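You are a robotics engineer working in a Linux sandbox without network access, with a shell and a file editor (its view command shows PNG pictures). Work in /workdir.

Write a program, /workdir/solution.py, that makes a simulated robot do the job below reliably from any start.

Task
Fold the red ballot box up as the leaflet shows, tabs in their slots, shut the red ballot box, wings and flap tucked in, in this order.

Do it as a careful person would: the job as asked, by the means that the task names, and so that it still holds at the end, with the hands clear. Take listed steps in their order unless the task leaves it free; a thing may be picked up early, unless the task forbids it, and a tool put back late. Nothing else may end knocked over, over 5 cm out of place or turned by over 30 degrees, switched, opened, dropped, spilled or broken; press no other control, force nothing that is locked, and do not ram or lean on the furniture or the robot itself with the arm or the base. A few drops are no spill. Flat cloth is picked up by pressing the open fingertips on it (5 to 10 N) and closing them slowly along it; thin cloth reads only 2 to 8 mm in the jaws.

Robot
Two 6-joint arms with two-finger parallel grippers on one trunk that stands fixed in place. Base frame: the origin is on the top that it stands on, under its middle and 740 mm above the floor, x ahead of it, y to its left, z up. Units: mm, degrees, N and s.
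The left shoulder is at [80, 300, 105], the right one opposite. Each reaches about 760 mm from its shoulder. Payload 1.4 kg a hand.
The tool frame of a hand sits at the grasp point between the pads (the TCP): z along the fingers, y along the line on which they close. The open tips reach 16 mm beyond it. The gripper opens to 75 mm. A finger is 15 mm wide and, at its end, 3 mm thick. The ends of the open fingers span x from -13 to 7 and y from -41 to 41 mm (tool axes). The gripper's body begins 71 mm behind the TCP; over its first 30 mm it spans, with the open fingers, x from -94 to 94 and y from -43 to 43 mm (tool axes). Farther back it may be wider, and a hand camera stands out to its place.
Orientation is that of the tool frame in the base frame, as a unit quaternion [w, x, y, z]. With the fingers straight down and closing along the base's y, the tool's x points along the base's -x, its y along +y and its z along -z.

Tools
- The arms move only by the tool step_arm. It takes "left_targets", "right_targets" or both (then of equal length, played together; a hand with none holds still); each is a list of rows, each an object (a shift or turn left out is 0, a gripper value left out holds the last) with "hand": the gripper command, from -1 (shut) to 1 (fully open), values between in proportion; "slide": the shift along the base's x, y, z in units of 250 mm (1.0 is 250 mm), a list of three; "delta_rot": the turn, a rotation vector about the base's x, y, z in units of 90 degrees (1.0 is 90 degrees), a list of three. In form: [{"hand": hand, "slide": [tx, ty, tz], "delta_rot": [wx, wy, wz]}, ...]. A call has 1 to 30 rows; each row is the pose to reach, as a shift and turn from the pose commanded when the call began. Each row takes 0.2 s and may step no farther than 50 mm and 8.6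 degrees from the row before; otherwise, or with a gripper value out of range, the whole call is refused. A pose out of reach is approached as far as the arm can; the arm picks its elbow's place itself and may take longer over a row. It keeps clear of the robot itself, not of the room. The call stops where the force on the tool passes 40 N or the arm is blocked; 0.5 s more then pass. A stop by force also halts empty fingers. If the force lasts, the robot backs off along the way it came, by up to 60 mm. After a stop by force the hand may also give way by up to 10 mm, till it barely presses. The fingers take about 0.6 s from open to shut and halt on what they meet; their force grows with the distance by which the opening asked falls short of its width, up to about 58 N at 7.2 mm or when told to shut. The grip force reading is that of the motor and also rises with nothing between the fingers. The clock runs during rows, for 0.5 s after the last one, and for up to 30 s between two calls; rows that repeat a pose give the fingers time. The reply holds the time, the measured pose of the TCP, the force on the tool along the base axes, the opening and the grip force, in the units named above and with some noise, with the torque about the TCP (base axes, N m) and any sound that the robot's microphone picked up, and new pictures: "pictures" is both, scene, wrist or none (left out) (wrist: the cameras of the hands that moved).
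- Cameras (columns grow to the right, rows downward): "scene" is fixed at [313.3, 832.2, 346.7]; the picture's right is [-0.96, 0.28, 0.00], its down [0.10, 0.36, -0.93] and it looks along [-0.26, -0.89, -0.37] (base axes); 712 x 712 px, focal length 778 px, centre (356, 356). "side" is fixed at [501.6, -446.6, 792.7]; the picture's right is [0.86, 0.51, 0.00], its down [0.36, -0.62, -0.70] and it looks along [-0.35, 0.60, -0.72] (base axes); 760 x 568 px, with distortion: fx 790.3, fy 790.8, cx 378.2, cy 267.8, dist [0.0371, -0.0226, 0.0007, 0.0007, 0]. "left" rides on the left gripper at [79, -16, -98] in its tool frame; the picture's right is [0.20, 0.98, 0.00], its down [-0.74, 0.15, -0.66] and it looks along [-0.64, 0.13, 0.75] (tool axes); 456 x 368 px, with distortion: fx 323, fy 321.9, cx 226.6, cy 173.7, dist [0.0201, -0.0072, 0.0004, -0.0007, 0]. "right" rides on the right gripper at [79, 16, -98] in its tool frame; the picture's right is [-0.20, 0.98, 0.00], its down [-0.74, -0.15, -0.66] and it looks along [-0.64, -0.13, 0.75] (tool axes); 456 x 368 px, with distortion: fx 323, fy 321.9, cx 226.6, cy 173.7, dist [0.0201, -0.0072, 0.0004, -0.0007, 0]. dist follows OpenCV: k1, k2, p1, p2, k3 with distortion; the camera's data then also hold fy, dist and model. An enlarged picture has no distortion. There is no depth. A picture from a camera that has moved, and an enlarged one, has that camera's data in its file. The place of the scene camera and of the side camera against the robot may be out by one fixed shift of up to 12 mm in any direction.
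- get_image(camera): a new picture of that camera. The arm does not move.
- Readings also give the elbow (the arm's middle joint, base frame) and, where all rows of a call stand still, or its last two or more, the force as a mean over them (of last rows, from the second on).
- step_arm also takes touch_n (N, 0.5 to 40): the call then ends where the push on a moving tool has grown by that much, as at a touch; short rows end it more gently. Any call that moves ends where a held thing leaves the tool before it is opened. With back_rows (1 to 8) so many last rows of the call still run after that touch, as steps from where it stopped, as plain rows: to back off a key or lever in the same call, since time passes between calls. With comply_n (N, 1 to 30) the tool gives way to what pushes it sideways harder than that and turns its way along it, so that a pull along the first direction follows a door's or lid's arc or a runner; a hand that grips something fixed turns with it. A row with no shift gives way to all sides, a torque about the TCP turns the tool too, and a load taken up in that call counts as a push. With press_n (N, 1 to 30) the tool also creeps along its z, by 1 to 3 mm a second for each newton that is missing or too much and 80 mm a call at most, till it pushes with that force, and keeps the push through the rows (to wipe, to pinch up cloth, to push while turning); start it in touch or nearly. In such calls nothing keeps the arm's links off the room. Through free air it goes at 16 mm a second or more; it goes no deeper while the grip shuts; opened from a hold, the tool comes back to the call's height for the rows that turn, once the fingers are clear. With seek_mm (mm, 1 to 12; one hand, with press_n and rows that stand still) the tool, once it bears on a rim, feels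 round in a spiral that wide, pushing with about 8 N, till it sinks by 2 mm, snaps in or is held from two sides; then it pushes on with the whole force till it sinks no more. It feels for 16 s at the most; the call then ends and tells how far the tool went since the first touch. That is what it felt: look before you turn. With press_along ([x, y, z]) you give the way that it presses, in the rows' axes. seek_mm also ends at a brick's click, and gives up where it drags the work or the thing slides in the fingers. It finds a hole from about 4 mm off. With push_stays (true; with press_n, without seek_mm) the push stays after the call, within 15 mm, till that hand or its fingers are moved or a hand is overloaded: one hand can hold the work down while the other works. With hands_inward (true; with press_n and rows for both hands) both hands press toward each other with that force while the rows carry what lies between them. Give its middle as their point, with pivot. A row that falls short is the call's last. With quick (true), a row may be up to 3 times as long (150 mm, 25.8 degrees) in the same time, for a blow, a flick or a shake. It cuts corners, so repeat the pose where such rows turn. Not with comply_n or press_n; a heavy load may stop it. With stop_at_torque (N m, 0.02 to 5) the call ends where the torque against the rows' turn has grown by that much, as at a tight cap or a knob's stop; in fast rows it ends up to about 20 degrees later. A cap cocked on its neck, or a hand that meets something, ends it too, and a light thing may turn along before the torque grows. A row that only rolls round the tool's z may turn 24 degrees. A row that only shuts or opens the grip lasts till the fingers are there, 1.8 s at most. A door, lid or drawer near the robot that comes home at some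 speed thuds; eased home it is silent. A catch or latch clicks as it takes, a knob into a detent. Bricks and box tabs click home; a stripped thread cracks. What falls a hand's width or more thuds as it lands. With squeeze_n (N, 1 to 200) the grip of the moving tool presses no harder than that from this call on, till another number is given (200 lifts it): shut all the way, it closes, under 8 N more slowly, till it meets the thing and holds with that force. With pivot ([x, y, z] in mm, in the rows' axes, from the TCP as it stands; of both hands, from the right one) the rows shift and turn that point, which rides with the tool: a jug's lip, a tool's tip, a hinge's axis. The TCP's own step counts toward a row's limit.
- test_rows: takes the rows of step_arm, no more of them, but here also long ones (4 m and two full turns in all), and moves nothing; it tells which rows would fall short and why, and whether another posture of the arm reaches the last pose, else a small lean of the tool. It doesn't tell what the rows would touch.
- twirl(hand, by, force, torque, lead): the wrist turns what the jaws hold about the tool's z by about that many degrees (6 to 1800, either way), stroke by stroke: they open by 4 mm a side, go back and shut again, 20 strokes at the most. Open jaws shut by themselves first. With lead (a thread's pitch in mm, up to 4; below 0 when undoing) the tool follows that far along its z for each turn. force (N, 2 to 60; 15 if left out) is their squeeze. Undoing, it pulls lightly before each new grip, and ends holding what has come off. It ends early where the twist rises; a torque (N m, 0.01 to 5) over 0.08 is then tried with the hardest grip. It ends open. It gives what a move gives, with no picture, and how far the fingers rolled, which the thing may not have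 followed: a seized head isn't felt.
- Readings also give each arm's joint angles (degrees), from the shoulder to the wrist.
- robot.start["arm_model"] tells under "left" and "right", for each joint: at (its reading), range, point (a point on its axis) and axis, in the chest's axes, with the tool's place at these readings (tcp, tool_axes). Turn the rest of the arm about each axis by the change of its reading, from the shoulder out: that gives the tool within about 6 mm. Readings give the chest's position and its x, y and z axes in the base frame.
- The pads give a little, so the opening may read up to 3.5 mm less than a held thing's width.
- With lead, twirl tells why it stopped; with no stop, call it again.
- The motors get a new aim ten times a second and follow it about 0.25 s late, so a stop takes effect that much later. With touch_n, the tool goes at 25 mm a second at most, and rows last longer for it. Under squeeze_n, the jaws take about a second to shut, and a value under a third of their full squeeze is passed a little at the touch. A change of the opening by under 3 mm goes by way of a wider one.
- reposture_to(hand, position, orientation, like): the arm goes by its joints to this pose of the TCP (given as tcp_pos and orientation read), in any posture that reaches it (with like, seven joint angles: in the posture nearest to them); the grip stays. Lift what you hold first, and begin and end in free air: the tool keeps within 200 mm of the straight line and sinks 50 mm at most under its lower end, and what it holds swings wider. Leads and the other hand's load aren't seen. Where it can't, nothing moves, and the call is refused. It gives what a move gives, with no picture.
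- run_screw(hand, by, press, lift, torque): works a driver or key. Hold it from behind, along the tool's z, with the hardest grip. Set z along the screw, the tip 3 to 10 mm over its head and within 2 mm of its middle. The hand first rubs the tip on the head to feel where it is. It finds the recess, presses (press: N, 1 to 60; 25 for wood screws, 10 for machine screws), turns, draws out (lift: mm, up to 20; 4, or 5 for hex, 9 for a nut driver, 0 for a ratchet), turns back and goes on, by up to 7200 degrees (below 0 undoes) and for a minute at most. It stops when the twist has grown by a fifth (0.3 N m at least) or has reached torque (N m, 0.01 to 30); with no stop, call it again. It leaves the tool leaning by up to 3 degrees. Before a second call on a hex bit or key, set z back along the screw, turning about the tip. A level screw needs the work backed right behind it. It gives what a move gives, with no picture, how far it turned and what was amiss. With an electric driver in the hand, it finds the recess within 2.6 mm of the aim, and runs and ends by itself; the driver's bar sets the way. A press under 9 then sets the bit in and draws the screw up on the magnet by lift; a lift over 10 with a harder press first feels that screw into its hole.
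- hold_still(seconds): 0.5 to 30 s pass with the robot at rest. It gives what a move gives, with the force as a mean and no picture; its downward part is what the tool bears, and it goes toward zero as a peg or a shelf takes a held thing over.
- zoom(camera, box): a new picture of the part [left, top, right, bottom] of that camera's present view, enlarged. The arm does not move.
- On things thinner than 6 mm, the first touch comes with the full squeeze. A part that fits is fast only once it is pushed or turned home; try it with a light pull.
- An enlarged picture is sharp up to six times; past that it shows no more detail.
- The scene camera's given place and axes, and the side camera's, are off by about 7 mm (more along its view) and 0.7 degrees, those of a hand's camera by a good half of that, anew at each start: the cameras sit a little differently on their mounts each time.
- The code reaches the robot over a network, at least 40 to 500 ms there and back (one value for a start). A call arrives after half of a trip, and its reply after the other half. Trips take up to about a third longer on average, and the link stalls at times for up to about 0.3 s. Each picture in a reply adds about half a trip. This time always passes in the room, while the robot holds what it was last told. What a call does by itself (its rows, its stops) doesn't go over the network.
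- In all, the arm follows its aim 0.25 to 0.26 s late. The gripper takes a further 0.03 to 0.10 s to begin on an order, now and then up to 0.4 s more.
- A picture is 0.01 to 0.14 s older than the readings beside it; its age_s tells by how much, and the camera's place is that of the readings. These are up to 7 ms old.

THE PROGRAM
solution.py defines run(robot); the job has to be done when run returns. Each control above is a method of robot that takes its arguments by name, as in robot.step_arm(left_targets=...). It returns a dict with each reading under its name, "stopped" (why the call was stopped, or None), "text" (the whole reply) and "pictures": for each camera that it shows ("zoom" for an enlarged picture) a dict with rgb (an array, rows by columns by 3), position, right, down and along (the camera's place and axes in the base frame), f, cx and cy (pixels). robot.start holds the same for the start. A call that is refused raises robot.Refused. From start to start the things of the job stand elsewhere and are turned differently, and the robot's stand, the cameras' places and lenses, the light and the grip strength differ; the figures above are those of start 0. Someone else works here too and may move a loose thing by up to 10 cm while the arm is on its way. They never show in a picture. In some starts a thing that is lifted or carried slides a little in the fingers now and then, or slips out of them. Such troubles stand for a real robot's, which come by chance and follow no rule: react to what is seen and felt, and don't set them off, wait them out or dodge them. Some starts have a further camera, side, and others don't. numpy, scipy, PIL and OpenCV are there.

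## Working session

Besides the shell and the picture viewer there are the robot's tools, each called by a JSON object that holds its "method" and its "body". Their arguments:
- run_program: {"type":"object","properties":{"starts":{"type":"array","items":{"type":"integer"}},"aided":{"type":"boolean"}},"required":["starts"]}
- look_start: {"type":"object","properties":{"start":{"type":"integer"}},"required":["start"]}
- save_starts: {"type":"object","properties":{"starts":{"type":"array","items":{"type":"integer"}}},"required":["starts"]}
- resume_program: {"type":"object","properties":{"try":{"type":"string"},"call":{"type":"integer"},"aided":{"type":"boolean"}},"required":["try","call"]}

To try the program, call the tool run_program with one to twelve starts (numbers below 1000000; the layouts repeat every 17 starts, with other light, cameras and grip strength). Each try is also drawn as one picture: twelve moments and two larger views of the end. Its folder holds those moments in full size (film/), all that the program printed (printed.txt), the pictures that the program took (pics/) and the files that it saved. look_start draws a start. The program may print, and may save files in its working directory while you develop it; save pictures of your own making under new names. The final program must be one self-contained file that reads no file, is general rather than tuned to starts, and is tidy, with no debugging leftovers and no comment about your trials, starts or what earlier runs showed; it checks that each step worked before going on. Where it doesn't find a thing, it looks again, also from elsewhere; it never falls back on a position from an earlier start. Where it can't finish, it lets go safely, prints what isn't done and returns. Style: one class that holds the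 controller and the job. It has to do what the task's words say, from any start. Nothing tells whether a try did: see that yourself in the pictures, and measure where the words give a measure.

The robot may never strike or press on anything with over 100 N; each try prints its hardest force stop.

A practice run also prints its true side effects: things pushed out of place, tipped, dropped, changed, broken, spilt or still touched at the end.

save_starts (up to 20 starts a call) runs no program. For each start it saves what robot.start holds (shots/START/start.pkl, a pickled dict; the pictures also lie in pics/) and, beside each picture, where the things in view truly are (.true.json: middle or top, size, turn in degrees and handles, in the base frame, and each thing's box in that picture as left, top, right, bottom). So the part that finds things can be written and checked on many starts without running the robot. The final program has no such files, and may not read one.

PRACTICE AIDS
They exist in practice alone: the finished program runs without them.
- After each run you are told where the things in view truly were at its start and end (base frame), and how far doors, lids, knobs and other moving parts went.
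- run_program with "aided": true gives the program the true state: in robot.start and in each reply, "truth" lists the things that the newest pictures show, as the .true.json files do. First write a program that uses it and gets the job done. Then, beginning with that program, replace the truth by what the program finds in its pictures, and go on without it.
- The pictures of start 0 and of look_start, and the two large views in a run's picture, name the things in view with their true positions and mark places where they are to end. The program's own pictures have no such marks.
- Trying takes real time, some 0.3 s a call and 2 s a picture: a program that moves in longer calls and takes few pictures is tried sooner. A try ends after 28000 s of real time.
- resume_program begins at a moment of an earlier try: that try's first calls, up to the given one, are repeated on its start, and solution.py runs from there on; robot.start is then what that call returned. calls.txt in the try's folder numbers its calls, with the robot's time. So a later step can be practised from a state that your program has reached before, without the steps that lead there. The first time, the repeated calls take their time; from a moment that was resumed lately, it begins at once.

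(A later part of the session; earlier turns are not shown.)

```bash
cd /workdir && sed -n 245,300p runs/062_start24/log.txt | cut -c1-200; echo; grep -A3 "STEP the flap" -B3 runs/062_start25/log.txt | cut -c1-200; sed -n '/STEP the flap/,$p' runs/062_start25/log.txt | cut -c1-170
```

```text
look#462 R[45,-53,24]f[-0,-0,4]g2 [234,-5,2] -104/0 B=91 L=-6 w+=88 w-=87
 see x1 ag0.86 least0.45 34s 
STEP the flap is not folded ['flap'] t 1089.8 real 1997
 lack[-2,2,-0]off[0,0,0]#464 R[47,-59,24]f[-1,-1,0]g2 [236,-4,3] -92/1 B=91 L=-6
 lack[-1,1,0]off[-2,2,-0]#465 R[46,-58,24]f[0,-2,-1]g2 [237,-1,2] -92/0 
look#474  [237,-1,2] -92/0 B=91 L=-7 w+=88 w-=87
 see x1 ag0.85 least0.29 28s 
 lack[2,1,-4]off[0,0,0]#477 R[92,-6,76]f[-0,-1,1]g0 [237,-1,2] -92/0 B=91 L=-7
 lack[1,-0,-1]off[2,1,-3]#478 R[93,-5,73]f[0,0,1]g0 [237,-1,2] -92/0 
 lack[0,1,1]off[2,1,-4]#479 R[93,-6,71]f[0,0,0]g0 [237,-1,2] -92/0 
look#485 R[83,-1,66]f[-1,-3,20]g0 [237,-2,2] -92/0 B=91 L=-7 fe+=90 be+=90 o+=90 t+=95 i+=86 w+=88 w-=87
 see x1 ag0.84 least0.42 5s 
 plan left [30,59,94,82,130,18,144] z [69,53,-48] x [-72,52,-46] q [59,-35,128,30,92,-53] 0.3s
 lack[4,0,3]off[0,0,0]#487 L[-4,68,192]f[0,-0,1]g40 [237,-2,2] -92/0 B=91 L=-7 fe+=90 be+=90 o+=90 t+=95 i+=85
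 lack[2,1,2]off[3,0,2]#488 L[-2,67,193]f[0,-0,-1]g40 [237,-2,2] -92/0 
 lack[-1,-1,-1]off[5,1,3]#489 L[1,69,195]f[-0,-1,-1]g40 [237,-2,2] -92/0 
 lack[-0,0,-0]off[5,1,3]#491 L[1,64,195]f[0,-1,2]g2 [238,-2,2] -92/0 B=91 L=-10 P=29 fe+=90 be+=90 o+=90 t+=95 i+=85
 lack[-0,-3,-0]off[5,1,3]#492 L[2,73,186]f[-0,-1,2]g2 [238,-2,2] -92/0 B=90 L=-17 P=59 fe+=90 be+=90 o+=90 t+=95 i+=85
 lack[-0,-1,-0]off[5,-1,3]#493 L[3,76,178]f[-1,-1,1]g2 [238,-2,3] -92/1 B=86 L=-15 P=82 fe+=90 be+=90 o+=90 t+=95 i+=85
 lack[-0,-0,-0]off[5,-2,3]#494 L[2,73,170]f[-0,-0,2]g2 [237,-2,2] -92/0 B=85 L=-13 P=104 fe+=90 be+=90 o+=90 t+=95 i+=85
look#501 R[80,0,63]f[-2,-2,18]g0 [237,-3,2] -91/0 B=85 L=-6 P=53 fe+=90 be+=90 o+=90 t+=95 i+=85 w+=88 w-=87
 see x1 ag0.79 least0.35 23s 
STEP the lid is not folded ['lid'] t 1165.9 real 2146
 plan left [29,113,93,57,106,7,222] z [57,41,-71] x [-82,29,-50] q [74,-11,133,21,99,-29] 0.1s
 lack[-0,5,6]off[0,0,0]#504 L[26,32,152]f[1,1,1]g0 [237,-3,3] -91/1 B=90 L=20 P=53 fe+=90 be+=90 o+=90 t+=95 i+=85 w+=95
 lack[-0,-3,1]off[0,4,5]#505 L[26,8,143]f[-0,3,2]g0 [237,-3,3] -91/1 B=91 L=35 P=53 fe+=90 be+=90 o+=90 t+=95 i+=85 w+=100
 lack[-0,-5,-7]off[0,2,6]#506 L[25,-15,126]f[2,2,3]g0 [237,-3,2] -91/1 B=91 L=51 P=53 fe+=90 be+=90 o+=90 t+=95 i+=85 w+=105
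 lack[-0,-10,-19]off[0,-3,-0]#507 L[29,-23,105]f[0,1,6]g0 [237,-3,2] -91/0 B=91 L=65 P=53 fe+=90 be+=90 o+=90 t+=95 i+=85 w+=110
 lack[-0,-10,-18]off[0,-11,-10]#508 L[29,-23,104]f[-1,3,8]g0 [237,-3,2] -91/0 
 lack[-0,-10,-17]off[0,-18,-19]#509 L[29,-24,103]f[-2,4,8]g0 [237,-3,2] -91/0 B=91 L=66 P=53 fe+=90 be+=90 o+=90 t+=95 i+=85 w+=110
look#514 R[79,1,63]f[-2,-3,18]g0 [236,-4,2] -90/0 B=91 L=65 P=53 fe+=90 be+=90 o+=90 t+=95 i+=85 w+=113 w-=88
 see x1 ag0.79 least0.25 26s ERR w+-25
STEP the lid is not shut ['lid', 'flap'] t 1200.3 real 2235
 lack[-0,1,-5]off[0,0,0]#517 L[27,-44,101]f[-0,-1,2]g75 [236,-4,2] -90/0 B=91 L=64 P=69 fe+=90? be+=90? o+=90 t+=95 i+=85 w+=110
 lack[-0,1,0]off[0,1,-4]#518 L[27,-45,95]f[-0,-1,1]g75 [236,-4,2] -90/0 B=91 L=64 P=72 fe+=90? be+=90? o+=90 t+=95 i+=85 w+=110
 lack[-0,6,6]off[0,1,-4]#519 L[27,-43,92]f[-0,-2,0]g62 [236,-4,2] -90/0 B=91 L=64 P=78 fe+=90? be+=90? o+=90 t+=95 i+=85 w+=110
 lack[-0,4,7]off[0,5,0]#520 L[27,-41,91]f[-1,-3,1]g62 [236,-4,2] -90/0 B=91 L=64 P=81 fe+=90? be+=90? o+=90 t+=95 i+=85 w+=110
 lack[-0,0,2]off[0,8,6]#521 L[26,-38,95]f[-0,-2,0]g62 [236,-4,2] -90/0 B=91 L=62 P=84 fe+=90? be+=90? o+=90 t+=95 i+=85 w+=109
 lack[-0,-1,0]off[0,8,6]#522 L[26,-29,100]f[-1,-3,1]g50 [237,-4,2] -90/0 B=91 L=57 P=101 fe+=90? be+=90? o+=90 t+=95 i+=85 w+=107
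 lack[0,2,-1]off[0,8,6]#523 L[25,-23,104]f[-1,-4,2]g36 [238,-4,2] -91/0 B=91 L=56 P=115 fe+=90? be+=90? o+=90 t+=95 i+=85 w+=107
 lack[0,-2,-5]off[0,8,6]#524 L[25,-24,101]f[0,-3,3]g36 [239,-4,2] -91/0 B=91 L=58 P=115 fe+=90? be+=90? o+=90 t+=95 i+=85 w+=108
 lack[-0,-1,-1]off[0,7,2]#525 L[26,-25,97]f[0,-3,2]g36 [239,-4,2] -91/0 B=91 L=60 P=114 fe+=90? be+=90? o+=90 t+=95 i+=85 w+=108
 lack[-0,-4,-6]off[0,7,2]#526 L[26,-26,95]f[1,-3,4]g36 [239,-4,2] -91/0 B=91 L=62 P=114 fe+=90? be+=90? o+=90 t+=95 i+=85 w+=109
 lack[-0,-4,-5]off[0,3,-3]#527 L[26,-26,93]f[0,-3,4]g36 [239,-4,2] -91/0 
 lack[-0,-4,-4]off[0,-0,-7]#528 L[26,-27,92]f[-0,-3,6]g36 [239,-4,2] -91/0 B=91 L=63 P=114 fe+=90? be+=90? o+=90 t+=95 i+=85 w+=109
 lack[0,-10,-0]off[0,-3,-11]#529 L[24,-39,79]f[-1,3,3]g75 [238,-4,2] -91/0 B=91 L=63 P=105 fe+=90? be+=90? o+=90 t+=95 i+=85 w+=109
 lack[0,-5,-1]off[0,-11,-11]#530 L[25,-44,80]f[-0,4,2]g75 [237,-5,2] -90/0 B=91 L=64 P=105 fe+=90? be+=90? o+=90 t+=95 i+=85 w+=110
 lack[0,-3,-2]off[0,-15,-12]#531 L[25,-46,81]f[0,6,3]g75 [237,-5,2] -90/0 B=91 L=64 P=105 fe+=90? be+=90? o+=90 t+=95 i+=85 w+=109
 lack[-0,-8,-14]off[0,-18,-14]#532 L[26,-46,78]f[-2,4,8]g75 [237,-5,2] -90/0 B=91 L=65 P=105 fe+=90? be+=90? o+=90 t+=95 i+=85 w+=110
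 lack[-0,-8,-12]off[0,-24,-23]#533 L[27,-46,76]f[-2,4,10]g75 [237,-5,2] -90/0 B=91 L=65 P=105 fe+=90? be+=90? o+=90 t+=95 i+=84 w+=110
 lack[-0,-8,-12]off[0,-25,-25]#534 L[27,-46,75]f[-1,6,10]g75 [237,-5,2] -90/0 B=91 L=66 P=105 fe+=90? be+=90? o+=90 t+=95 i+=84 w+=110
 lack[-0,-10,-25]off[0,-25,-25]#535 L[28,-45,73]f[-4,1,18]g75 [237,-5,2] -90/0 
 lack[-0,-10,-25]off[0,-25,-25]#536 L[28,-45,73]f[-5,0,17]g75 [237,-5,2] -90/0 B=91 L=67 P=105 fe+=90? be+=90? o+=89 t+=95 i+=84 w+=110
 lack[-0,-10,-25]off[0,-25,-25]#537 L[28,-45,73]f[-5,0,17]g75 [237,-5,2] -90/0 B=90 L=67 P=105 fe+=90? be+=90? o+=89 t+=95 i+=84 w+=110
look#542 R[78,1,62]f[-2,-3,18]g0 [237,-5,2] -90/0 B=90 L=66 P=105 fe+=90? be+=90? o+=90 t+=95 i+=84 w+=120 w-=88
 see x1 ag0.82 least0.25 32s ERR P-8 w+-32

 lack[2,-0,-3]off[2,-6,4]#461 L[-56,50,108]f[-2,1,-0]g11 [234,-6,2] -105/0 B=91 L=-2 w-=166
look#468 R[46,-52,24]f[0,-0,3]g2 [233,-5,2] -104/0 B=91 L=-11 w+=88 w-=88
 see x1 ag0.86 least0.58 38s 
STEP the flap is not folded ['flap'] t 1151.3 real 1922
 lack[-4,2,0]off[0,0,0]#470 R[49,-59,24]f[-1,-1,0]g2 [235,-3,3] -93/0 B=91 L=-11
 lack[-2,1,1]off[-3,2,0]#471 R[47,-58,23]f[1,-0,-0]g2 [236,-2,2] -93/0 
look#480  [236,-1,2] -92/0 B=91 L=-12 w+=88 w-=88
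STEP the flap is not folded ['flap'] t 1151.3 real 1922
 lack[-4,2,0]off[0,0,0]#470 R[49,-59,24]f[-1,-1,0]g2 [235,-3,3] -93/0 B=91 L=-11
 lack[-2,1,1]off[-3,2,0]#471 R[47,-58,23]f[1,-0,-0]g2 [236,-2,2] -93/0 
look#480  [236,-1,2] -92/0 B=91 L=-12 w+=88 w-=88
 see x1 ag0.88 least0.40 15s 
 lack[-1,-1,-3]off[0,0,0]#482 R[94,-4,75]f[0,-1,2]g0 [236,-1,2] -92/0 B=91 L=-12
 lack[-0,-1,-1]off[-0,-1,-3]#483 R[94,-4,73]f[-0,-0,1]g0 [236,-1,2] -92/0 
look#489 R[88,-5,69]f[3,-1,24]g0 [236,-1,2] -92/0 B=91 L=-12 fe+=90 be+=90 o+=90 t+=94 i+=86 w+=88 w-=88
 see x1 ag0.87 least0.50 8s 
 lack[2,-1,8]off[0,0,0]#491 L[-2,79,185]f[0,2,0]g39 [236,-1,2] -92/0 B=91 L=-12 fe+=90 be+=90 o+=90 t+=94 i+=86
 lack[1,-0,1]off[2,-0,6]#492 L[-1,79,192]f[-1,1,1]g39 [236,-1,2] -92/0 
 lack[0,2,-0]off[2,-0,6]#494 L[-2,61,193]f[-1,-0,2]g2 [237,-1,2] -93/0 B=91 L=-8 P=27 fe+=90 be+=90 o+=90 t+=94 i+=86
 lack[0,-1,-0]off[2,1,6]#495 L[-2,71,186]f[-2,-2,1]g2 [237,-1,2] -93/0 B=91 L=-16 P=56 fe+=90 be+=90 o+=90 t+=94 i+=86
 lack[0,-3,-0]off[2,1,6]#496 L[-1,77,177]f[-2,-1,2]g2 [237,-1,3] -92/1 B=91 L=-22 P=84 fe+=90 be+=90 o+=90 t+=94 i+=86
 lack[0,-3,-0]off[2,-2,6]#497 L[-2,75,170]f[-2,-2,2]g2 [237,-1,2] -92/0 B=91 L=-22 P=106 fe+=90 be+=90 o+=90 t+=94 i+=86
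 lack[0,-1,-0]off[2,-4,6]#498 L[-1,73,170]f[-1,-0,1]g2 [237,-1,2] -92/0 B=91 L=-21 P=106 fe+=90 be+=90 o+=90 t+=94 i+=86
look#505 R[87,-4,69]f[2,-1,24]g0 [237,-1,2] -92/0 B=91 L=-11 P=57 fe+=90 be+=90 o+=90 t+=94 i+=86 w+=88 w-=88
 see x1 ag0.90 least0.63 14s 
STEP the lid is not folded ['lid'] t 1223.5 real 2046
 plan left [48,122,85,58,106,11,224] z [57,41,-71] x [-82,29,-50] q [77,-12,133,18,101,-31] 0.1s
 lack[0,6,5]off[0,0,0]#508 L[24,32,153]f[2,3,1]g0 [237,-1,2] -92/0 B=91 L=17 P=57 fe+=90 be+=90 o+=90 t+=94 i+=86
 lack[0,-4,1]off[0,5,4]#509 L[24,9,144]f[1,2,1]g0 [237,-1,2] -92/0 B=91 L=33 P=57 fe+=90 be+=90 o+=90 t+=94 i+=86
 lack[0,-5,-4]off[0,1,5]#510 L[24,-15,123]f[0,2,2]g0 [237,-1,2] -92/0 B=91 L=52 P=57 fe+=90 be+=90 o+=90 t+=94 i+=86
 lack[0,1,-3]off[0,-3,2]#511 L[24,-34,89]f[-0,1,3]g0 [237,-1,2] -92/0 B=91 L=77 P=57 fe+=90 be+=90 o+=90 t+=94 i+=86
 lack[0,1,-0]off[0,-2,-1]#512 L[23,-34,86]f[-0,0,3]g0 [237,-1,2] -92/0 B=91 L=79 P=57 fe+=90 be+=90 o+=90 t+=94 i+=86
look#517 R[87,-4,69]f[2,-1,24]g0 [237,-1,2] -92/0 B=91 L=44 P=57 fe+=90 be+=90 o+=90 t+=94 i+=86 w+=89 w-=88
 see x1 ag0.87 least0.46 18s 
STEP the lid is not shut ['lid', 'flap'] t 1249.7 real 2095
 plan left [73,133,38,14,66,28,291] z [21,49,-85] x [-98,10,-18] q [85,10,114,39,111,-15] 0.2s
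 lack[-0,3,-1]off[0,0,0]#520 L[27,-46,95]f[1,-0,1]g75 [237,0,2] -92/0 B=91 L=67 P=66 fe+=90? be+=90? o+=90 t+=94 i+=86
 lack[-0,2,-1]off[0,2,-0]#521 L[26,-45,95]f[0,0,0]g75 [237,0,2] -92/0 
 lack[0,4,4]off[0,2,-0]#522 L[26,-41,92]f[-0,-2,1]g62 [237,0,2] -92/0 B=91 L=64 P=80 fe+=90? be+=90? o+=90 t+=94 i+=86
 lack[0,2,4]off[0,5,3]#523 L[26,-39,92]f[-0,-2,1]g62 [237,0,2] -92/0 B=91 L=64 P=83 fe+=90? be+=90? o+=90 t+=94 i+=86
 lack[0,0,1]off[0,7,6]#524 L[26,-38,96]f[-1,-3,0]g62 [237,0,2] -92/0 B=91 L=62 P=84 fe+=90? be+=90? o+=90 t+=94 i+=86
 lack[0,1,1]off[0,7,6]#525 L[25,-30,98]f[-1,-2,-0]g51 [237,0,2] -92/0 B=91 L=57 P=101 fe+=90? be+=90? o+=90 t+=94 i+=86
 lack[0,3,1]off[0,7,6]#526 L[25,-24,101]f[-1,-5,2]g34 [237,0,2] -92/0 B=90 L=58 P=119 fe+=90? be+=90? o+=90 t+=94 i+=86
 lack[0,-1,-2]off[0,9,7]#527 L[25,-20,104]f[-1,-4,2]g36 [237,0,2] -93/0 B=90 L=55 P=121 fe+=90? be+=90? o+=90 t+=94 i+=86
 lack[0,-4,-5]off[0,9,7]#528 L[26,-21,100]f[1,-4,2]g36 [237,0,2] -93/0 B=90 L=58 P=122 fe+=90? be+=90? o+=90 t+=94 i+=86
 lack[0,-3,-1]off[0,6,3]#529 L[26,-22,96]f[0,-2,3]g36 [237,0,2] -93/0 B=90 L=59 P=121 fe+=90? be+=90? o+=90 t+=94 i+=86
 lack[0,-2,-1]off[0,4,2]#530 L[26,-23,96]f[1,-2,1]g37 [237,0,2] -93/0 B=90 L=60 P=121 fe+=90? be+=90? o+=90 t+=94 i+=86
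 lack[-0,-4,-3]off[0,2,1]#531 L[26,-25,90]f[-1,-1,2]g36 [237,0,2] -93/0 B=90 L=64 P=119 fe+=90? be+=90? o+=90 t+=94 i+=86
 lack[-0,-3,-2]off[0,-1,-2]#532 L[26,-27,89]f[0,-0,1]g36 [237,0,2] -93/0 B=90 L=65 P=119 fe+=90? be+=90? o+=90 t+=94 i+=86
 lack[-0,-2,-1]off[0,-4,-3]#533 L[27,-27,89]f[0,-1,2]g36 [237,0,2] -93/0 B=90 L=66 P=118 fe+=90? be+=90? o+=90 t+=94 i+=86
 lack[-0,3,3]off[0,-5,-4]#534 L[26,-51,75]f[-0,1,2]g75 [237,0,2] -93/0 B=90 L=71 P=103 fe+=90? be+=90? o+=90 t+=94 i+=86
 lack[0,2,3]off[0,-3,-2]#535 L[26,-51,75]f[1,-0,1]g75 [237,0,2] -93/0 
 lack[0,2,3]off[0,-1,0]#536 L[25,-50,75]f[-0,1,0]g75 [237,0,2] -93/0 
 lack[-0,-1,-4]off[0,0,3]#537 L[26,-52,67]f[-0,1,2]g75 [237,0,2] -93/0 B=90 L=77 P=100 fe+=90? be+=90? o+=90 t+=94 i+=86
 lack[-0,-0,-1]off[0,-0,-1]#538 L[26,-53,63]f[0,2,3]g75 [237,0,2] -93/0 B=90 L=80 P=98 fe+=90? be+=90? o+=90 t+=94 i+=86
 lack[-0,-0,0]off[0,-0,-1]#539 L[26,-54,47]f[0,0,3]g75 [237,0,2] -93/0 B=90 L=92 P=87 fe+=90? be+=90? o+=90 t+=94 i+=86
look#544 R[88,-4,69]f[3,-2,23]g0 [238,0,2] -93/0 B=90 L=92 P=87 fe+=90? be+=90? o+=90 t+=94 i+=86 w+=88 w-=89
 see x1 ag0.85 least0.49 20s ERR P-5
look#550  [238,0,2] -93/0 B=90 L=92 P=87 fe+=90? be+=90? o+=90 t+=94 i+=86 w+=89 w-=89
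 see x1 ag0.87 least0.37 20s ERR P-5
DONE
```

```bash
cd /workdir && for r in runs/061* runs/062*; do echo -n "$r "; sed -n '/STEP the flap/,$p' $r/log.txt | grep -v see | awk '/lack.*g0 /&&!seen{last=$0} /^look.*g0 /{if(!seen){split(last,a," ");print a[2],"| ",substr(a[1],1,index(a[1],"#")-1)}; seen=1; printf "%s ",$2}' | tr '\n' ' '; sed -n '/STEP the flap/,$p' $r/log.txt | grep -m1 -o 't[+-]=[0-9]*'; done 2>&1 | sed 's/g0//g' | cut -c1-220
```

```text
runs/061_start18 runs/061_start19 L[-93,-5,72]f[-0,-1,2] |  lack[-0,0,-0]off[-0,0,-3] L[-88,-7,69]f[1,-0,24] L[-87,-7,68]f[1,-1,25] L[-87,-7,68]f[1,-1,24] L[-87,-7,68]f[1,-0,24] t-=92
runs/061_start24 runs/061_start25 runs/061_start27 R[93,-5,71]f[-0,-1,1] |  lack[0,0,1]off[2,-0,-2] R[86,-7,71]f[0,-2,24] R[87,-7,70]f[-0,-2,24] R[86,-7,70]f[-0,-2,24] R[87,-6,71]f[0,-2,24] t+=94
runs/061_start29 L[-93,-5,72]f[-0,1,1] |  lack[-0,-0,-0]off[-0,-1,-1] L[-87,-7,69]f[1,-1,24] L[-87,-8,69]f[1,-0,24] L[-87,-7,69]f[1,-1,24] L[-87,-18,68]f[1,0,26] L[-89,-21,68]f[0,-1,27] L[-159,-33,4]f[1,-1,4] t-=94
runs/061_start30 runs/061_start32 R[94,-5,72]f[-0,0,0] |  lack[-0,-0,-0]off[0,-1,-3] R[89,-5,69]f[-0,-1,24] R[89,-5,69]f[-0,-1,25] R[89,-5,69]f[0,-1,25] R[90,-5,69]f[0,-1,25] runs/061_start34 runs/061_start39 L[-93,-5,72
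runs/062_start24 R[93,-6,71]f[0,0,0] |  lack[0,1,1]off[2,1,-4] R[83,-1,66]f[-1,-3,20] R[80,0,63]f[-2,-2,18] R[79,1,63]f[-2,-3,18] R[78,1,62]f[-2,-3,18] R[78,2,61]f[-2,-3,17] R[77,2,60]f[-1,-3,17] t+=95
runs/062_start25 R[94,-4,73]f[-0,-0,1] |  lack[-0,-1,-1]off[-0,-1,-3] R[88,-5,69]f[3,-1,24] R[87,-4,69]f[2,-1,24] R[87,-4,69]f[2,-1,24] R[88,-4,69]f[3,-2,23] t+=94
runs/062_start28 R[93,-5,73]f[-0,-2,0] |  lack[0,0,-1]off[0,1,-1] R[88,-6,70]f[1,-1,24] R[87,-6,70]f[0,-1,23] R[87,-5,70]f[1,-1,23] R[87,-5,70]f[1,-1,23] runs/062_start29 L[-94,-6,72]f[0,1,1] |  lack[0,1,-0]off[-1,-0,-2]
runs/062_start30 R[93,-4,73]f[1,-0,0] |  lack[0,-1,-1]off[-1,-0,-1] R[87,-4,69]f[4,-1,23] R[87,-4,68]f[2,-1,23] R[88,-4,68]f[3,-1,23] R[88,-3,68]f[3,-1,23] t+=94
runs/062_start31 L[-93,-5,72]f[0,0,-0] |  lack[-0,-0,-0]off[-1,0,-3] L[-88,-8,70]f[-2,-1,24] L[-87,-8,70]f[-2,-1,24] L[-88,-7,71]f[-2,-1,24] L[-88,-7,71]f[-2,-1,23] t-=88
runs/062_start33 R[94,-4,71]f[0,0,1] |  lack[-1,-1,1]off[0,-1,-2] R[88,-6,70]f[3,-1,24] R[88,-5,70]f[2,-1,24] R[88,-5,71]f[2,-1,24] R[88,-5,70]f[2,-1,24] runs/062_start34 L[-93,-5,72]f[-1,-0,-0] |  lack[-1,-0,0]off[-1,0,
runs/062_start35 R[94,-5,72]f[0,-0,-0] |  lack[-0,0,0]off[-1,0,-3] R[87,-7,67]f[0,-0,23] R[89,-7,67]f[0,-1,23] R[89,-7,67]f[1,-1,24] R[89,-7,67]f[1,-1,23] t+=94
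```

```bash
cd /workdir && for s in 30 33 35; do echo == $s; sed -n '/STEP a wing/,/STEP the flap/p' runs/062_start$s/log.txt | grep -v '^ see' | cut -c1-130; done
```

```text
== 30
STEP a wing is not folded in ['wing+'] t 899.4 real 1368
 plan right [36,159,162,67,77,15,249] z [-79,0,-62] x [-62,-0,79] q [18,8,122,49,37,97] 0.1s
 lack[-1,-1,5]off[0,0,0]#401 R[127,109,89]f[-0,-1,0]g56 [238,6,2] -75/0 
 lack[-1,-2,0]off[-0,-1,4]#402 R[125,74,93]f[2,4,-1]g56 [237,5,2] -76/1 B=91 L=-6 w+=19
 lack[-0,0,1]off[-1,-2,4]#403 R[113,56,94]f[3,3,-0]g56 [237,5,2] -76/1 B=91 L=-5 w+=56
 lack[0,-2,-1]off[-2,-2,4]#404 R[91,50,100]f[3,2,-0]g56 [237,5,3] -76/1 B=91 L=-11 w+=98
 lack[1,-1,-1]off[-2,-4,4]#405 R[69,48,106]f[2,1,0]g48 [237,6,2] -76/1 B=91 L=-14 w+=126
 lack[-1,-1,-3]off[-1,-4,3]#406 R[60,51,108]f[3,1,0]g34 [237,6,2] -76/0 B=91 L=-13 w+=141
 lack[0,-2,-2]off[-2,-5,0]#407 R[59,51,107]f[2,2,1]g34 [237,6,2] -76/0 B=91 L=-13 w+=142
 lack[-2,-0,-2]off[-2,-5,0]#408 R[56,53,107]f[2,1,0]g10 [237,6,2] -76/0 B=91 L=-5 w+=170
look#415 L[-44,-57,24]f[-0,0,5]g2 [237,5,2] -76/0 B=91 L=-12 w+=87
STEP a wing is not folded in ['wing-'] t 936.9 real 1443
 lack[3,4,1]off[0,0,0]#417 L[-48,-60,23]f[-1,-2,0]g2 [236,-3,2] -105/0 B=91 L=-12
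 lack[1,1,1]off[2,3,0]#418 L[-46,-58,23]f[-1,-2,-0]g2 [238,-5,2] -105/0 
look#427  [238,-5,2] -105/0 B=91 L=-12 w+=87
 lack[1,-1,-4]off[0,0,0]#430 R[44,-55,28]f[1,-0,1]g44 [238,-5,2] -105/0 B=91 L=-12
 lack[1,-1,-0]off[1,-1,-3]#431 R[44,-56,24]f[1,-0,1]g44 [238,-5,2] -105/0 
 lack[1,0,0]off[0,0,0]#434 R[44,-57,24]f[0,0,1]g2 [237,-5,2] -105/0 
look#439 R[43,-54,25]f[-1,-1,4]g2 [237,-5,2] -105/0 B=91 L=-12 w+=86
 plan left [55,152,159,66,76,15,236] z [79,0,-62] x [62,-0,79] q [19,3,127,43,38,95] 0.1s
 lack[3,-2,4]off[0,0,0]#442 L[-129,108,90]f[-1,1,0]g56 [237,-6,2] -105/0 B=91 L=-13
 lack[0,-0,1]off[3,-2,3]#443 L[-124,70,93]f[-2,3,0]g56 [236,-5,2] -104/0 B=91 L=-8 w-=28
 lack[-1,1,1]off[3,-2,4]#444 L[-112,52,94]f[-1,1,-0]g56 [236,-5,2] -104/0 B=91 L=-13 w-=36
 lack[-4,1,-4]off[2,-1,5]#445 L[-87,45,103]f[-0,0,-0]g56 [236,-5,2] -104/0 B=91 L=-13 w-=24
 lack[-0,-4,-3]off[-1,-1,1]#446 L[-70,50,108]f[-0,1,1]g48 [236,-5,2] -104/0 
 lack[6,-6,-2]off[-2,-4,-1]#447 L[-65,54,107]f[-3,2,2]g34 [237,-6,2] -105/0 B=91 L=-14 w-=25
 lack[4,-6,-2]off[3,-9,-3]#448 L[-63,53,107]f[-5,2,2]g34 [237,-7,2] -106/0 B=91 L=-13 w-=26
 lack[2,-5,-2]off[6,-14,-4]#449 L[-61,52,107]f[-6,3,2]g34 [237,-8,2] -106/0 B=91 L=-11 w-=28
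 lack[4,-4,-4]off[8,-18,-6]#450 L[-58,55,109]f[-8,3,5]g12 [236,-10,2] -107/0 B=91 L=-2 w-=8
look#457 R[43,-53,25]f[1,-1,5]g2 [232,-6,2] -104/0 B=91 L=-6 w+=86 w-=24
STEP a wing is not folded in ['wing-'] t 1033.5 real 1656
 plan left [57,148,151,65,76,15,227] z [79,0,-62] x [62,-0,79] q [19,1,129,41,38,97] 0.1s
 lack[1,-0,4]off[0,0,0]#460 L[-127,105,90]f[-2,1,-0]g57 [233,-6,2] -104/0 B=91 L=-6 w-=24
 lack[-2,3,0]off[1,-0,3]#461 L[-122,67,94]f[-1,1,0]g56 [233,-6,2] -104/0 B=91 L=-6 w-=36
 lack[-2,2,-2]off[-0,2,3]#462 L[-111,52,97]f[-1,1,1]g57 [233,-6,2] -104/0 B=91 L=-8 w-=24
 lack[-1,-4,-3]off[-2,3,2]#463 L[-90,49,102]f[-0,1,-0]g57 [233,-6,2] -104/0 
 lack[1,-6,-3]off[-3,0,-0]#464 L[-71,51,108]f[-0,0,-0]g49 [233,-6,2] -104/0 
 lack[4,-5,-3]off[-2,-4,-3]#465 L[-63,52,108]f[-3,0,0]g34 [233,-7,2] -104/0 B=91 L=-10 w-=29
 lack[2,-4,-3]off[2,-8,-5]#466 L[-61,51,108]f[-4,2,4]g35 [234,-7,2] -105/0 B=91 L=-10 w-=31
 lack[2,-3,-3]off[4,-11,-8]#467 L[-61,51,108]f[-5,2,4]g34 [234,-7,2] -105/0 B=91 L=-9 w-=32
 lack[5,-5,-4]off[5,-14,-11]#468 L[-59,56,109]f[-9,3,6]g11 [233,-10,2] -106/0 B=91 w-=11
look#475 R[43,-53,25]f[1,-1,6]g2 [231,-6,2] -104/0 B=91 L=-2 w+=86 w-=25
STEP a wing is not folded in ['wing-'] t 1076.0 real 1791
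 plan left [56,142,149,65,74,15,221] z [79,3,-61] x [62,-4,79] q [20,-1,132,38,39,97] 0.2s
 lack[2,-1,3]off[0,0,0]#478 L[-128,105,93]f[0,1,-1]g56 [231,-7,2] -104/0 B=91 L=-2 w-=25
 lack[-2,3,-0]off[1,-1,2]#479 L[-122,65,95]f[-0,2,1]g56 [231,-6,2] -104/0 B=91 L=-2 w-=35
 lack[0,-1,-0]off[-0,2,2]#480 L[-113,52,95]f[-2,2,0]g56 [231,-6,2] -104/0 B=91 L=-2 w-=56
 lack[-0,-4,-0]off[0,1,2]#481 L[-91,48,99]f[-2,2,-1]g56 [231,-7,2] -104/0 B=91 L=-3
 lack[1,-4,-1]off[0,-2,2]#482 L[-71,47,105]f[-2,2,0]g48 [232,-7,2] -104/0 B=91 L=-6 w-=117
 lack[1,-1,-2]off[1,-5,1]#483 L[-60,47,106]f[-2,0,-0]g34 [232,-8,2] -104/0 B=91 L=-5 w-=134
 lack[5,-1,-3]off[1,-5,1]#484 L[-59,49,107]f[-2,1,-0]g11 [232,-7,2] -104/0 B=91 L=4 w-=164
look#491 R[43,-53,25]f[1,-1,5]g2 [232,-7,2] -104/0 B=91 L=-2 w+=86 w-=85
STEP the flap is not folded ['flap'] t 1115.9 real 1909
== 33
STEP a wing is not folded in ['wing+'] t 1054.2 real 1693
 plan right [43,154,156,66,76,15,239] z [-79,-0,-62] x [-62,0,79] q [17,6,125,47,37,95] 0.1s
 lack[-2,-2,4]off[0,0,0]#443 R[128,108,90]f[1,0,0]g56 [236,3,2] -76/0 
 lack[-0,-1,-1]off[-2,-1,3]#444 R[124,72,95]f[2,3,0]g56 [235,2,2] -76/1 B=91 L=-9 w+=28
 lack[1,4,-1]off[-2,-2,3]#445 R[112,51,96]f[1,1,-1]g56 [235,2,2] -76/1 B=91 L=-16 w+=24
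 lack[3,-1,-5]off[-1,1,2]#446 R[88,47,104]f[1,1,0]g56 [235,2,2] -76/1 
 lack[-1,-6,-2]off[2,-0,-2]#447 R[71,53,107]f[1,0,-1]g48 [235,2,2] -76/1 
 lack[-7,-7,-1]off[1,-5,-3]#448 R[66,56,106]f[4,2,2]g34 [234,4,2] -75/0 
 lack[-4,-7,-2]off[-4,-11,-4]#449 R[63,55,107]f[6,2,2]g34 [234,6,2] -74/0 B=91 L=-14 w+=26
 lack[-2,-5,-1]off[-7,-16,-5]#450 R[61,53,106]f[7,2,1]g34 [234,7,2] -74/0 B=91 L=-12 w+=27
 lack[-5,-3,-2]off[-9,-20,-6]#451 R[59,54,107]f[9,3,3]g12 [233,10,2] -73/0 B=91 w+=7
look#458 L[-43,-54,25]f[-1,-1,5]g2 [229,4,2] -77/0 B=91 L=-9 w+=24
STEP a wing is not folded in ['wing+'] t 1096.8 real 1802
 plan right [50,146,146,64,76,15,228] z [-79,-0,-62] x [-62,0,79] q [18,3,128,45,37,98] 0.1s
 lack[-2,-2,4]off[0,0,0]#461 R[128,109,90]f[0,1,-0]g56 [229,5,2] -77/0 
 lack[2,6,0]off[-1,-2,3]#462 R[122,65,94]f[-1,1,-0]g56 [229,5,2] -77/0 B=91 L=-8 w+=24
 lack[2,3,-1]off[-0,3,3]#463 R[111,52,96]f[1,1,-1]g56 [229,5,2] -77/0 
 lack[1,-4,-3]off[1,5,2]#464 R[90,51,102]f[0,1,-0]g56 [230,5,2] -77/0 
 lack[-0,-7,-3]off[2,1,-0]#465 R[70,54,108]f[1,1,1]g48 [230,5,2] -76/0 
 lack[-4,-4,-4]off[2,-4,-2]#466 R[63,53,109]f[3,1,2]g34 [230,5,2] -76/0 B=91 L=-10 w+=31
 lack[-3,-5,-4]off[-2,-8,-5]#467 R[62,53,109]f[4,1,4]g34 [230,6,2] -76/0 B=91 L=-10 w+=32
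 lack[-2,-4,-4]off[-4,-11,-8]#468 R[61,53,109]f[6,1,4]g34 [231,6,2] -76/0 B=91 L=-9 w+=33
 lack[-5,-6,-4]off[-5,-15,-11]#469 R[59,58,109]f[9,3,8]g12 [231,9,2] -74/0 B=91 w+=16
look#476 L[-43,-54,25]f[-1,-1,6]g2 [229,6,2] -76/0 B=91 w+=24
STEP a wing is not folded in ['wing+'] t 1140.5 real 1914
 plan right [51,139,144,64,71,14,217] z [-79,6,-61] x [-62,-8,78] q [18,-1,133,37,38,99] 0.1s
 lack[-1,-1,2]off[0,0,0]#479 R[127,104,97]f[0,1,-0]g56 [229,6,2] -76/0 
 lack[2,3,0]off[-1,-1,2]#480 R[122,64,95]f[1,2,1]g56 [229,6,2] -76/0 B=91 w+=37
 lack[-1,-2,-0]off[0,1,2]#481 R[114,53,95]f[2,3,0]g56 [229,6,2] -76/0 B=91 w+=57
 lack[-1,-4,0]off[-1,-0,2]#482 R[92,47,98]f[2,1,-0]g56 [229,6,2] -76/0 B=91
 lack[-0,-3,-1]off[-1,-4,2]#483 R[70,45,105]f[1,2,0]g48 [229,6,2] -76/0 B=91 L=-4 w+=118
 lack[-1,-1,-2]off[-1,-6,1]#484 R[60,45,106]f[2,1,1]g34 [230,7,2] -76/0 B=91 L=-2 w+=135
 lack[-3,-2,-2]off[-1,-6,1]#485 R[57,49,107]f[3,1,1]g11 [230,6,2] -76/0 B=91 L=5 w+=166
look#492 L[-43,-54,25]f[-1,-1,5]g2 [229,5,2] -76/0 B=91 w+=89
STEP a wing is not folded in ['wing-'] t 1184.9 real 2017
 lack[2,4,-0]off[0,0,0]#494 L[-47,-60,24]f[-0,-2,0]g2 [238,0,2] -104/1 B=91
 lack[1,2,-0]off[2,3,-0]#495 L[-46,-59,24]f[-1,-1,0]g2 [239,-1,2] -104/0 
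 lack[-0,0,-0]off[3,5,-0]#496 L[-45,-57,24]f[-2,-2,1]g2 [240,-3,2] -104/0 
look#505  [240,-3,2] -104/0 B=91 w+=89
 lack[1,-1,-4]off[0,0,0]#508 R[-1,-55,28]f[-0,-0,0]g44 [240,-3,2] -104/0 B=91
 lack[0,-0,-1]off[1,-1,-3]#509 R[-0,-56,25]f[1,-1,-0]g44 [240,-3,2] -104/0 
 lack[-0,0,-2]off[0,0,0]#512 R[0,-57,26]f[2,-1,-0]g2 [239,-4,4] -104/1 
look#521 R[-1,-55,25]f[0,-0,4]g2 [239,-2,2] -104/1 B=91 w+=89
look#529  [239,-2,2] -104/0 
 lack[2,-1,-4]off[0,0,0]#532 R[-2,-55,28]f[-0,1,1]g44 [239,-2,2] -104/0 B=91
 lack[-1,-1,1]off[2,-1,-4]#533 R[1,-56,23]f[-1,-0,1]g44 [239,-2,2] -104/0 
 lack[-0,0,1]off[0,0,0]#536 R[0,-57,23]f[-1,-0,-1]g2 [238,-4,4] -104/1 
look#542 R[0,-54,22]f[-0,-0,3]g2 [239,-2,2] -105/0 B=91 w+=89
look#550  [239,-2,2] -104/0 B=91 L=-2 w+=89
 lack[1,-1,-4]off[0,0,0]#553 R[44,-56,28]f[0,-0,1]g44 [239,-2,2] -104/0 B=91 L=-2
 lack[-0,-1,-0]off[1,-0,-3]#554 R[45,-56,24]f[1,0,0]g44 [239,-2,2] -104/0 
 lack[-0,-0,-0]off[0,0,0]#557 R[45,-56,24]f[-1,-1,0]g2 [238,-4,2] -105/1 
look#562 R[44,-54,25]f[-1,-0,2]g2 [238,-4,2] -105/0 B=91 L=-2 w+=89
 plan left [55,150,159,68,73,15,238] z [79,4,-61] x [62,-5,79] q [19,4,127,41,38,91] 0.1s
 lack[0,-0,3]off[0,0,0]#565 L[-126,104,94]f[0,1,-0]g56 [238,-4,2] -105/0 B=91 L=-2
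 lack[0,-2,-1]off[0,-0,2]#566 L[-124,70,96]f[-1,3,1]g56 [237,-3,2] -104/1 B=91 L=6 w-=14
 lack[1,-1,1]off[0,-2,2]#567 L[-114,52,93]f[-3,2,0]g56 [237,-3,3] -104/1 B=91 L=6 w-=48
 lack[-0,-2,-0]off[1,-2,3]#568 L[-91,46,98]f[-3,1,-0]g56 [237,-3,3] -104/1 B=91 w-=94
 lack[-3,1,-3]off[1,-4,3]#569 L[-67,42,107]f[-2,1,-0]g48 [238,-4,2] -105/1 B=91 L=-5 w-=124
 lack[1,1,-3]off[-1,-3,1]#570 L[-60,44,107]f[-2,-1,0]g34 [238,-5,2] -105/0 B=91 L=-6 w-=136
 lack[0,-1,-3]off[-0,-2,-2]#571 L[-59,46,108]f[-1,-0,0]g34 [239,-5,2] -105/0 B=91 L=-6 w-=138
 lack[-0,-1,-3]off[-0,-3,-4]#572 L[-59,46,107]f[-1,-0,0]g34 [239,-5,2] -105/0 B=91 L=-6 w-=139
 lack[1,-0,-2]off[-0,-3,-4]#573 L[-55,48,107]f[-3,0,1]g11 [239,-5,2] -105/0 B=91 L=2 w-=167
look#580 R[44,-54,25]f[-1,-0,4]g2 [238,-5,2] -105/0 B=91 w+=89 w-=87
STEP the flap is not folded ['flap'] t 1451.5 real 2487
== 35
STEP a wing is not folded in ['wing+'] t 875.7 real 1440
 plan right [53,152,158,67,76,15,234] z [-79,-0,-62] x [-62,0,79] q [17,3,127,43,35,98] 0.3s
 lack[-2,-2,4]off[0,0,0]#418 R[128,113,90]f[1,2,0]g56 [238,3,2] -76/0 B=86 L=-15
 lack[-0,-1,0]off[-1,-1,3]#419 R[124,77,94]f[2,3,1]g56 [237,2,2] -76/0 B=91 L=-7 w+=24
 lack[-1,0,-0]off[-1,-2,3]#420 R[114,59,95]f[2,3,-0]g56 [237,2,2] -76/1 B=91 L=-7 w+=54
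 lack[1,-2,0]off[-2,-2,3]#421 R[90,54,98]f[2,1,-1]g56 [237,2,2] -76/0 B=91 L=-11 w+=96
 lack[2,-1,-2]off[-2,-4,4]#422 R[68,52,107]f[2,1,0]g48 [237,2,2] -76/0 B=91 L=-15 w+=124
 lack[-2,-2,-3]off[-1,-4,2]#423 R[61,55,108]f[2,-0,-0]g32 [237,3,2] -76/0 B=91 L=-13 w+=142
 lack[-0,-2,-2]off[-2,-5,-0]#424 R[59,56,107]f[2,1,-0]g34 [237,3,2] -76/0 B=91 L=-14 w+=142
 lack[-1,1,-1]off[-2,-5,-0]#425 R[55,56,106]f[4,1,0]g11 [237,3,2] -76/0 B=91 L=-5 w+=169
look#432 L[-43,-56,24]f[0,-0,3]g2 [236,2,2] -77/0 B=91 L=-13 w+=88
STEP a wing is not folded in ['wing-'] t 913.1 real 1539
 lack[-0,1,-0]off[0,0,0]#434 L[-45,-58,24]f[-1,-1,-0]g2 [236,-6,2] -105/0 B=91 L=-13
look#443  [236,-6,2] -105/0 B=91 L=-13 w+=88
 lack[2,-0,-3]off[0,0,0]#446 R[43,-56,27]f[0,-0,1]g44 [236,-6,2] -105/0 B=91 L=-13
 lack[-3,-0,3]off[2,-0,-3]#447 R[48,-56,21]f[-0,-0,0]g44 [236,-6,2] -105/0 
 lack[-2,-0,3]off[-0,-0,-1]#448 R[47,-56,21]f[-0,-1,-0]g44 [236,-6,2] -105/0 
 lack[-2,1,1]off[0,0,0]#451 R[47,-57,23]f[-0,-0,0]g2 [235,-6,2] -105/0 
look#456 R[45,-56,24]f[-0,-0,3]g2 [236,-6,2] -105/0 B=91 L=-13 w+=88
 plan left [39,156,159,68,76,15,245] z [79,0,-62] x [62,-0,79] q [18,7,123,48,38,94] 0.1s
 lack[3,-1,5]off[0,0,0]#459 L[-129,107,89]f[-1,1,0]g56 [236,-6,2] -105/0 B=91 L=-13
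 lack[-1,-1,-0]off[2,-1,4]#460 L[-123,71,94]f[-2,2,-1]g56 [235,-6,2] -105/1 B=91 L=-7 w-=26
 lack[-2,2,-0]off[2,-2,4]#461 L[-111,51,95]f[-1,2,-0]g56 [235,-6,2] -105/1 B=91 L=-14 w-=43
 lack[-4,1,-5]off[0,-0,4]#462 L[-87,44,104]f[-0,1,0]g56 [235,-6,2] -105/1 B=91 L=-14 w-=25
 lack[0,-5,-2]off[-3,1,-0]#463 L[-70,51,107]f[-1,1,1]g48 [235,-6,2] -105/1 
 lack[6,-5,-1]off[-3,-4,-2]#464 L[-65,53,106]f[-3,1,1]g34 [235,-7,2] -105/0 B=91 L=-14 w-=28
 lack[4,-5,-1]off[2,-8,-3]#465 L[-63,53,106]f[-3,1,0]g34 [235,-8,2] -106/0 B=91 L=-13 w-=30
 lack[1,-5,-1]off[5,-12,-4]#466 L[-60,52,106]f[-5,2,1]g34 [235,-9,2] -107/0 B=91 L=-11 w-=31
 lack[5,-4,-2]off[7,-16,-4]#467 L[-59,55,107]f[-9,3,4]g12 [234,-12,2] -107/0 B=91 L=-2 w-=12
look#474 R[45,-55,23]f[1,-0,5]g2 [230,-7,2] -104/0 B=91 L=-10 w+=88 w-=26
STEP a wing is not folded in ['wing-'] t 1002.2 real 1762
 plan left [46,152,151,66,76,15,236] z [79,0,-62] x [62,-0,79] q [18,5,126,46,38,97] 0.1s
 lack[2,-1,5]off[0,0,0]#477 L[-128,105,89]f[0,2,-1]g57 [231,-8,2] -104/0 B=91 L=-10 w-=26
 lack[-2,5,1]off[1,-1,4]#478 L[-122,64,93]f[-1,2,0]g57 [231,-7,2] -104/0 B=91 L=-11 w-=27
 lack[-3,3,-2]off[-0,3,4]#479 L[-110,50,97]f[-1,1,-1]g57 [231,-7,2] -104/0 B=91 L=-11 w-=26
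 lack[-1,-5,-3]off[-2,5,3]#480 L[-90,49,102]f[-1,0,0]g57 [231,-7,2] -104/0 
 lack[2,-4,-2]off[-3,1,1]#481 L[-72,49,107]f[-1,0,-0]g48 [231,-8,2] -104/0 
 lack[4,-6,-3]off[-2,-2,-1]#482 L[-63,53,108]f[-3,1,-0]g34 [232,-9,2] -105/0 B=91 L=-11 w-=28
 lack[3,-6,-3]off[1,-7,-3]#483 L[-62,52,108]f[-4,2,2]g34 [232,-9,2] -105/0 B=91 L=-10 w-=29
 lack[2,-5,-3]off[4,-12,-6]#484 L[-61,51,108]f[-6,1,2]g35 [232,-10,2] -106/0 B=91 L=-8 w-=30
 lack[5,-5,-4]off[5,-15,-8]#485 L[-59,55,109]f[-8,4,2]g11 [232,-12,2] -107/0 B=91 w-=10
look#492 R[45,-55,23]f[1,-1,5]g2 [229,-8,2] -104/0 B=91 L=-6 w+=88 w-=26
STEP a wing is not folded in ['wing-'] t 1042.8 real 1868
 plan left [46,152,151,66,76,15,236] z [79,-0,-62] x [62,0,79] q [19,5,126,45,38,97] 0.2s
 lack[3,-0,5]off[0,0,0]#495 L[-129,105,89]f[-1,1,1]g56 [230,-8,2] -104/0 B=91 L=-6 w-=26
 lack[-3,3,1]off[2,-0,4]#496 L[-121,66,93]f[-2,2,-0]g56 [230,-8,2] -104/0 B=91 L=-6 w-=37
 lack[1,-2,-0]off[-0,2,4]#497 L[-114,55,95]f[-2,2,-0]g56 [230,-8,2] -104/0 B=91 L=-6 w-=55
 lack[0,-4,-1]off[0,1,4]#498 L[-91,49,100]f[-1,1,-1]g56 [230,-9,2] -104/0 B=91 L=-8
 lack[0,-5,-0]off[1,-3,3]#499 L[-70,50,105]f[-1,0,-1]g48 [231,-9,2] -105/0 B=91 L=-10 w-=118
 lack[2,-2,-3]off[1,-6,3]#500 L[-61,49,108]f[-2,1,-1]g34 [231,-10,2] -105/0 B=91 L=-7 w-=134
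 lack[0,-1,-1]off[2,-8,1]#501 L[-59,48,106]f[-2,1,0]g34 [231,-10,2] -105/0 B=91 L=-6 w-=135
 lack[4,-2,-1]off[2,-8,1]#502 L[-58,52,106]f[-4,4,1]g11 [231,-10,2] -105/0 B=91 L=2 w-=166
look#509 R[45,-55,23]f[1,-1,5]g2 [230,-8,2] -104/0 B=91 L=-6 w+=87 w-=87
STEP the flap is not folded ['flap'] t 1082.7 real 1964
```

```bash
cd /workdir && sed -n 255,362p dev/a_geo.py; grep -n "BLADE_SKIN\|FINGER_SKIN\|^TIP\|FINGER_HULLS" dev/a_geo.py
```

```text
def rod_distance(a0, a1, b0, b1):
    """Distance between segments; the arguments broadcast."""
    u, v, w = a1 - a0, b1 - b0, a0 - b0
    uu, vv, uv, uw, vw = ((m * n).sum(-1) for m, n in ((u, u), (v, v), (u, v), (u, w), (v, w)))
    s = np.clip((uv * vw - vv * uw) / (uu * vv - uv * uv + 1e-9), 0, 1)
    t = np.clip((uv * s + vw) / (vv + 1e-9), 0, 1)
    s = np.clip((uv * t - uw) / (uu + 1e-9), 0, 1)
    return np.linalg.norm(w + s[..., None] * u - t[..., None] * v, axis=-1)

# ---------------------------------------------------------------- the box
# Box axes: x along the floor, y toward the lid, z up. Panels are given as they lie in the flat blank:
# (parent, point on the crease, direction of the crease, outline).

def both_halves(half):
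    return half + [(-x, y) for x, y in half[::-1]]


def make_panels():
    ear = [(95, 59.7), (143, 59.7), (146.5, 63), (146.5, 101.5), (122, 115), (95, 117)]
    wing = [(87, 122), (96, 123), (106, 127.5), (116, 136), (126, 148), (134, 159), (141, 170), (141, 203), (87, 222)]
    flap = [(82.7, 228.7), (82.7, 266), (81.2, 273.7), (76.8, 280.1), (70.4, 284.5), (62.7, 286)]
    panels = {"floor": (None, (0, 0), (1, 0), both_halves([(98.1, -56.5), (98.1, 56.5)])),
              "front": ("floor", (0, -56.5), (-1, 0), both_halves([(95, -119.3), (95, -56.5)])),
              "back": ("floor", (0, 56.5), (1, 0), both_halves([(95, 56.5), (95, 119.6)])),
              "lid": ("back", (0, 119.6), (1, 0), both_halves([(87.5, 119.6), (87.5, 228.7)])),
              "flap": ("lid", (0, 228.7), (1, 0), both_halves(flap))}
    for s, end in ((1, "+"), (-1, "-")):
        for name, parent, crease, outline in (
                ("front ear", "front", 95, [(x, -y) for x, y in ear]), ("back ear", "back", 95, ear),
                ("outer", "floor", 98.1, [(98.1, -57.8), (161.2, -57.8), (161.2, 57.8), (98.1, 57.8)]),
                ("top", "outer" + end, 161.2, [(161.2, -53.7), (168, -53.7), (168, 53.7), (161.2, 53.7)]),
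                ("inner", "top" + end, 168, [(168, -53.7), (228.3, -51), (228.3, 51), (168, 53.7)]),
                ("wing", "lid", 87, wing)):
            panels[name + end] = (parent, (s * crease, 0), (0, -s), [(s * x, y) for x, y in outline])
    return panels


PANELS = make_panels()
NAMES = list(PANELS)
INDEX = {name: i for i, name in enumerate(NAMES)}
HOLES = {"lid": [both_halves([(45, 154.5), (45, 162.5)])],
         "front": [[(10 * cosd(a), 10 * sind(a) - 119.3) for a in range(0, 181, 30)]]}
MOMENT = {"front": 210, "back": 210, "lid": 220, "flap": 200, "outer": 130, "top": 120, "inner": 120, "wing": 110,
          "front ear": 62, "back ear": 62}  # N mm at which a crease yields
MARK = {1: "+", -1: "-"}  # the ends of the box
HALF = 1.5  # half the card's thickness
ROLLED = (90, 85, 95, 90, 90)  # the angles of a finished side's panels


def side_panels(end):
    return [name + MARK[end] for name in ("outer", "top", "inner", "front ear", "back ear")]


def sprung(angle):
    """Where a crease comes to rest after a fold to this angle."""
    return 0.6 * angle - 4


def anticlockwise(outline):
    p = np.array(outline, float)
    q = np.roll(p, -1, 0)
    return p if (p[:, 0] * q[:, 1] - p[:, 1] * q[:, 0]).sum() > 0 else p[::-1]


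def half_planes(outline):
    p = anticlockwise(outline)
    e = np.roll(p, -1, 0) - p
    n = np.column_stack([e[:, 1], -e[:, 0]]) / np.linalg.norm(e, axis=1)[:, None]
    return n.T, (n * p).sum(1)


BORDERS = [half_planes(PANELS[name][3]) for name in NAMES]
HOLE_BORDERS = [[half_planes(hole) for hole in HOLES.get(name, [])] for name in NAMES]


def on_panel(i, xy):
    normals, offsets = BORDERS[i]
    inside = (xy @ normals < offsets).all(1)
    for normals, offsets in HOLE_BORDERS[i]:
        inside &= ~(xy @ normals < offsets).all(1)
    return inside


def rim_samples(step):
    """Rows of (panel, x, y, direction x, direction y, whether it is cut or a crease) along all edges."""
    rows = []
    for i, name in enumerate(NAMES):
        for ring in [anticlockwise(PANELS[name][3])] + [anticlockwise(h)[::-1] for h in HOLES.get(name, [])]:
            for a, b in zip(ring, np.roll(ring, -1, 0)):
                t, count = unit(b - a), max(1, round(np.linalg.norm(b - a) / step))
                for p in a + np.outer((np.arange(count) + 0.5) / count, b - a):
                    at_tab = abs(p[0]) > 228 and 17 < abs(p[1]) < 43
                    inward = np.array([[-t[1], t[0]]]) / 2
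                    beyond = [k for k in range(len(NAMES)) if on_panel(k, p - inward)[0]]
                    if not at_tab and on_panel(i, p + inward)[0] and all(k < i for k in beyond):
                        rows.append([i, *p, *t, not beyond])
    return np.array(rows)


def borne_by(crease):
    """The panels that move with a crease."""
    return [crease] + [panel for name in NAMES if PANELS[name][0] == crease for panel in borne_by(name)]


RIM = rim_samples(4)
CORNERS = np.array([[i, x, y] for i, name in enumerate(NAMES) for x, y in PANELS[name][3]])
# The state of the box: x, y, z, yaw, tilt about its x and y, then the angle of every crease.
STATE = {name: i for i, name in enumerate(["x", "y", "z", "yaw", "tilt x", "tilt y"] + NAMES[1:])}
57:TIP = 16.0                                                  # fingertips beyond the TCP
144:FINGER_HULLS = [ConvexHull(b).equations for b in FINGER_BLOCKS]
172:FINGER_SKIN = np.array([[x, y, -z] for z in (0, 7, 14, 21, 30, 40, 50, 59, 68, 78)
175:BLADE_SKIN = np.array([[x, y, -z] for z in range(0, 69, 2)
185:    finger = FINGER_SKIN + [0, opening / 2, 0]
```

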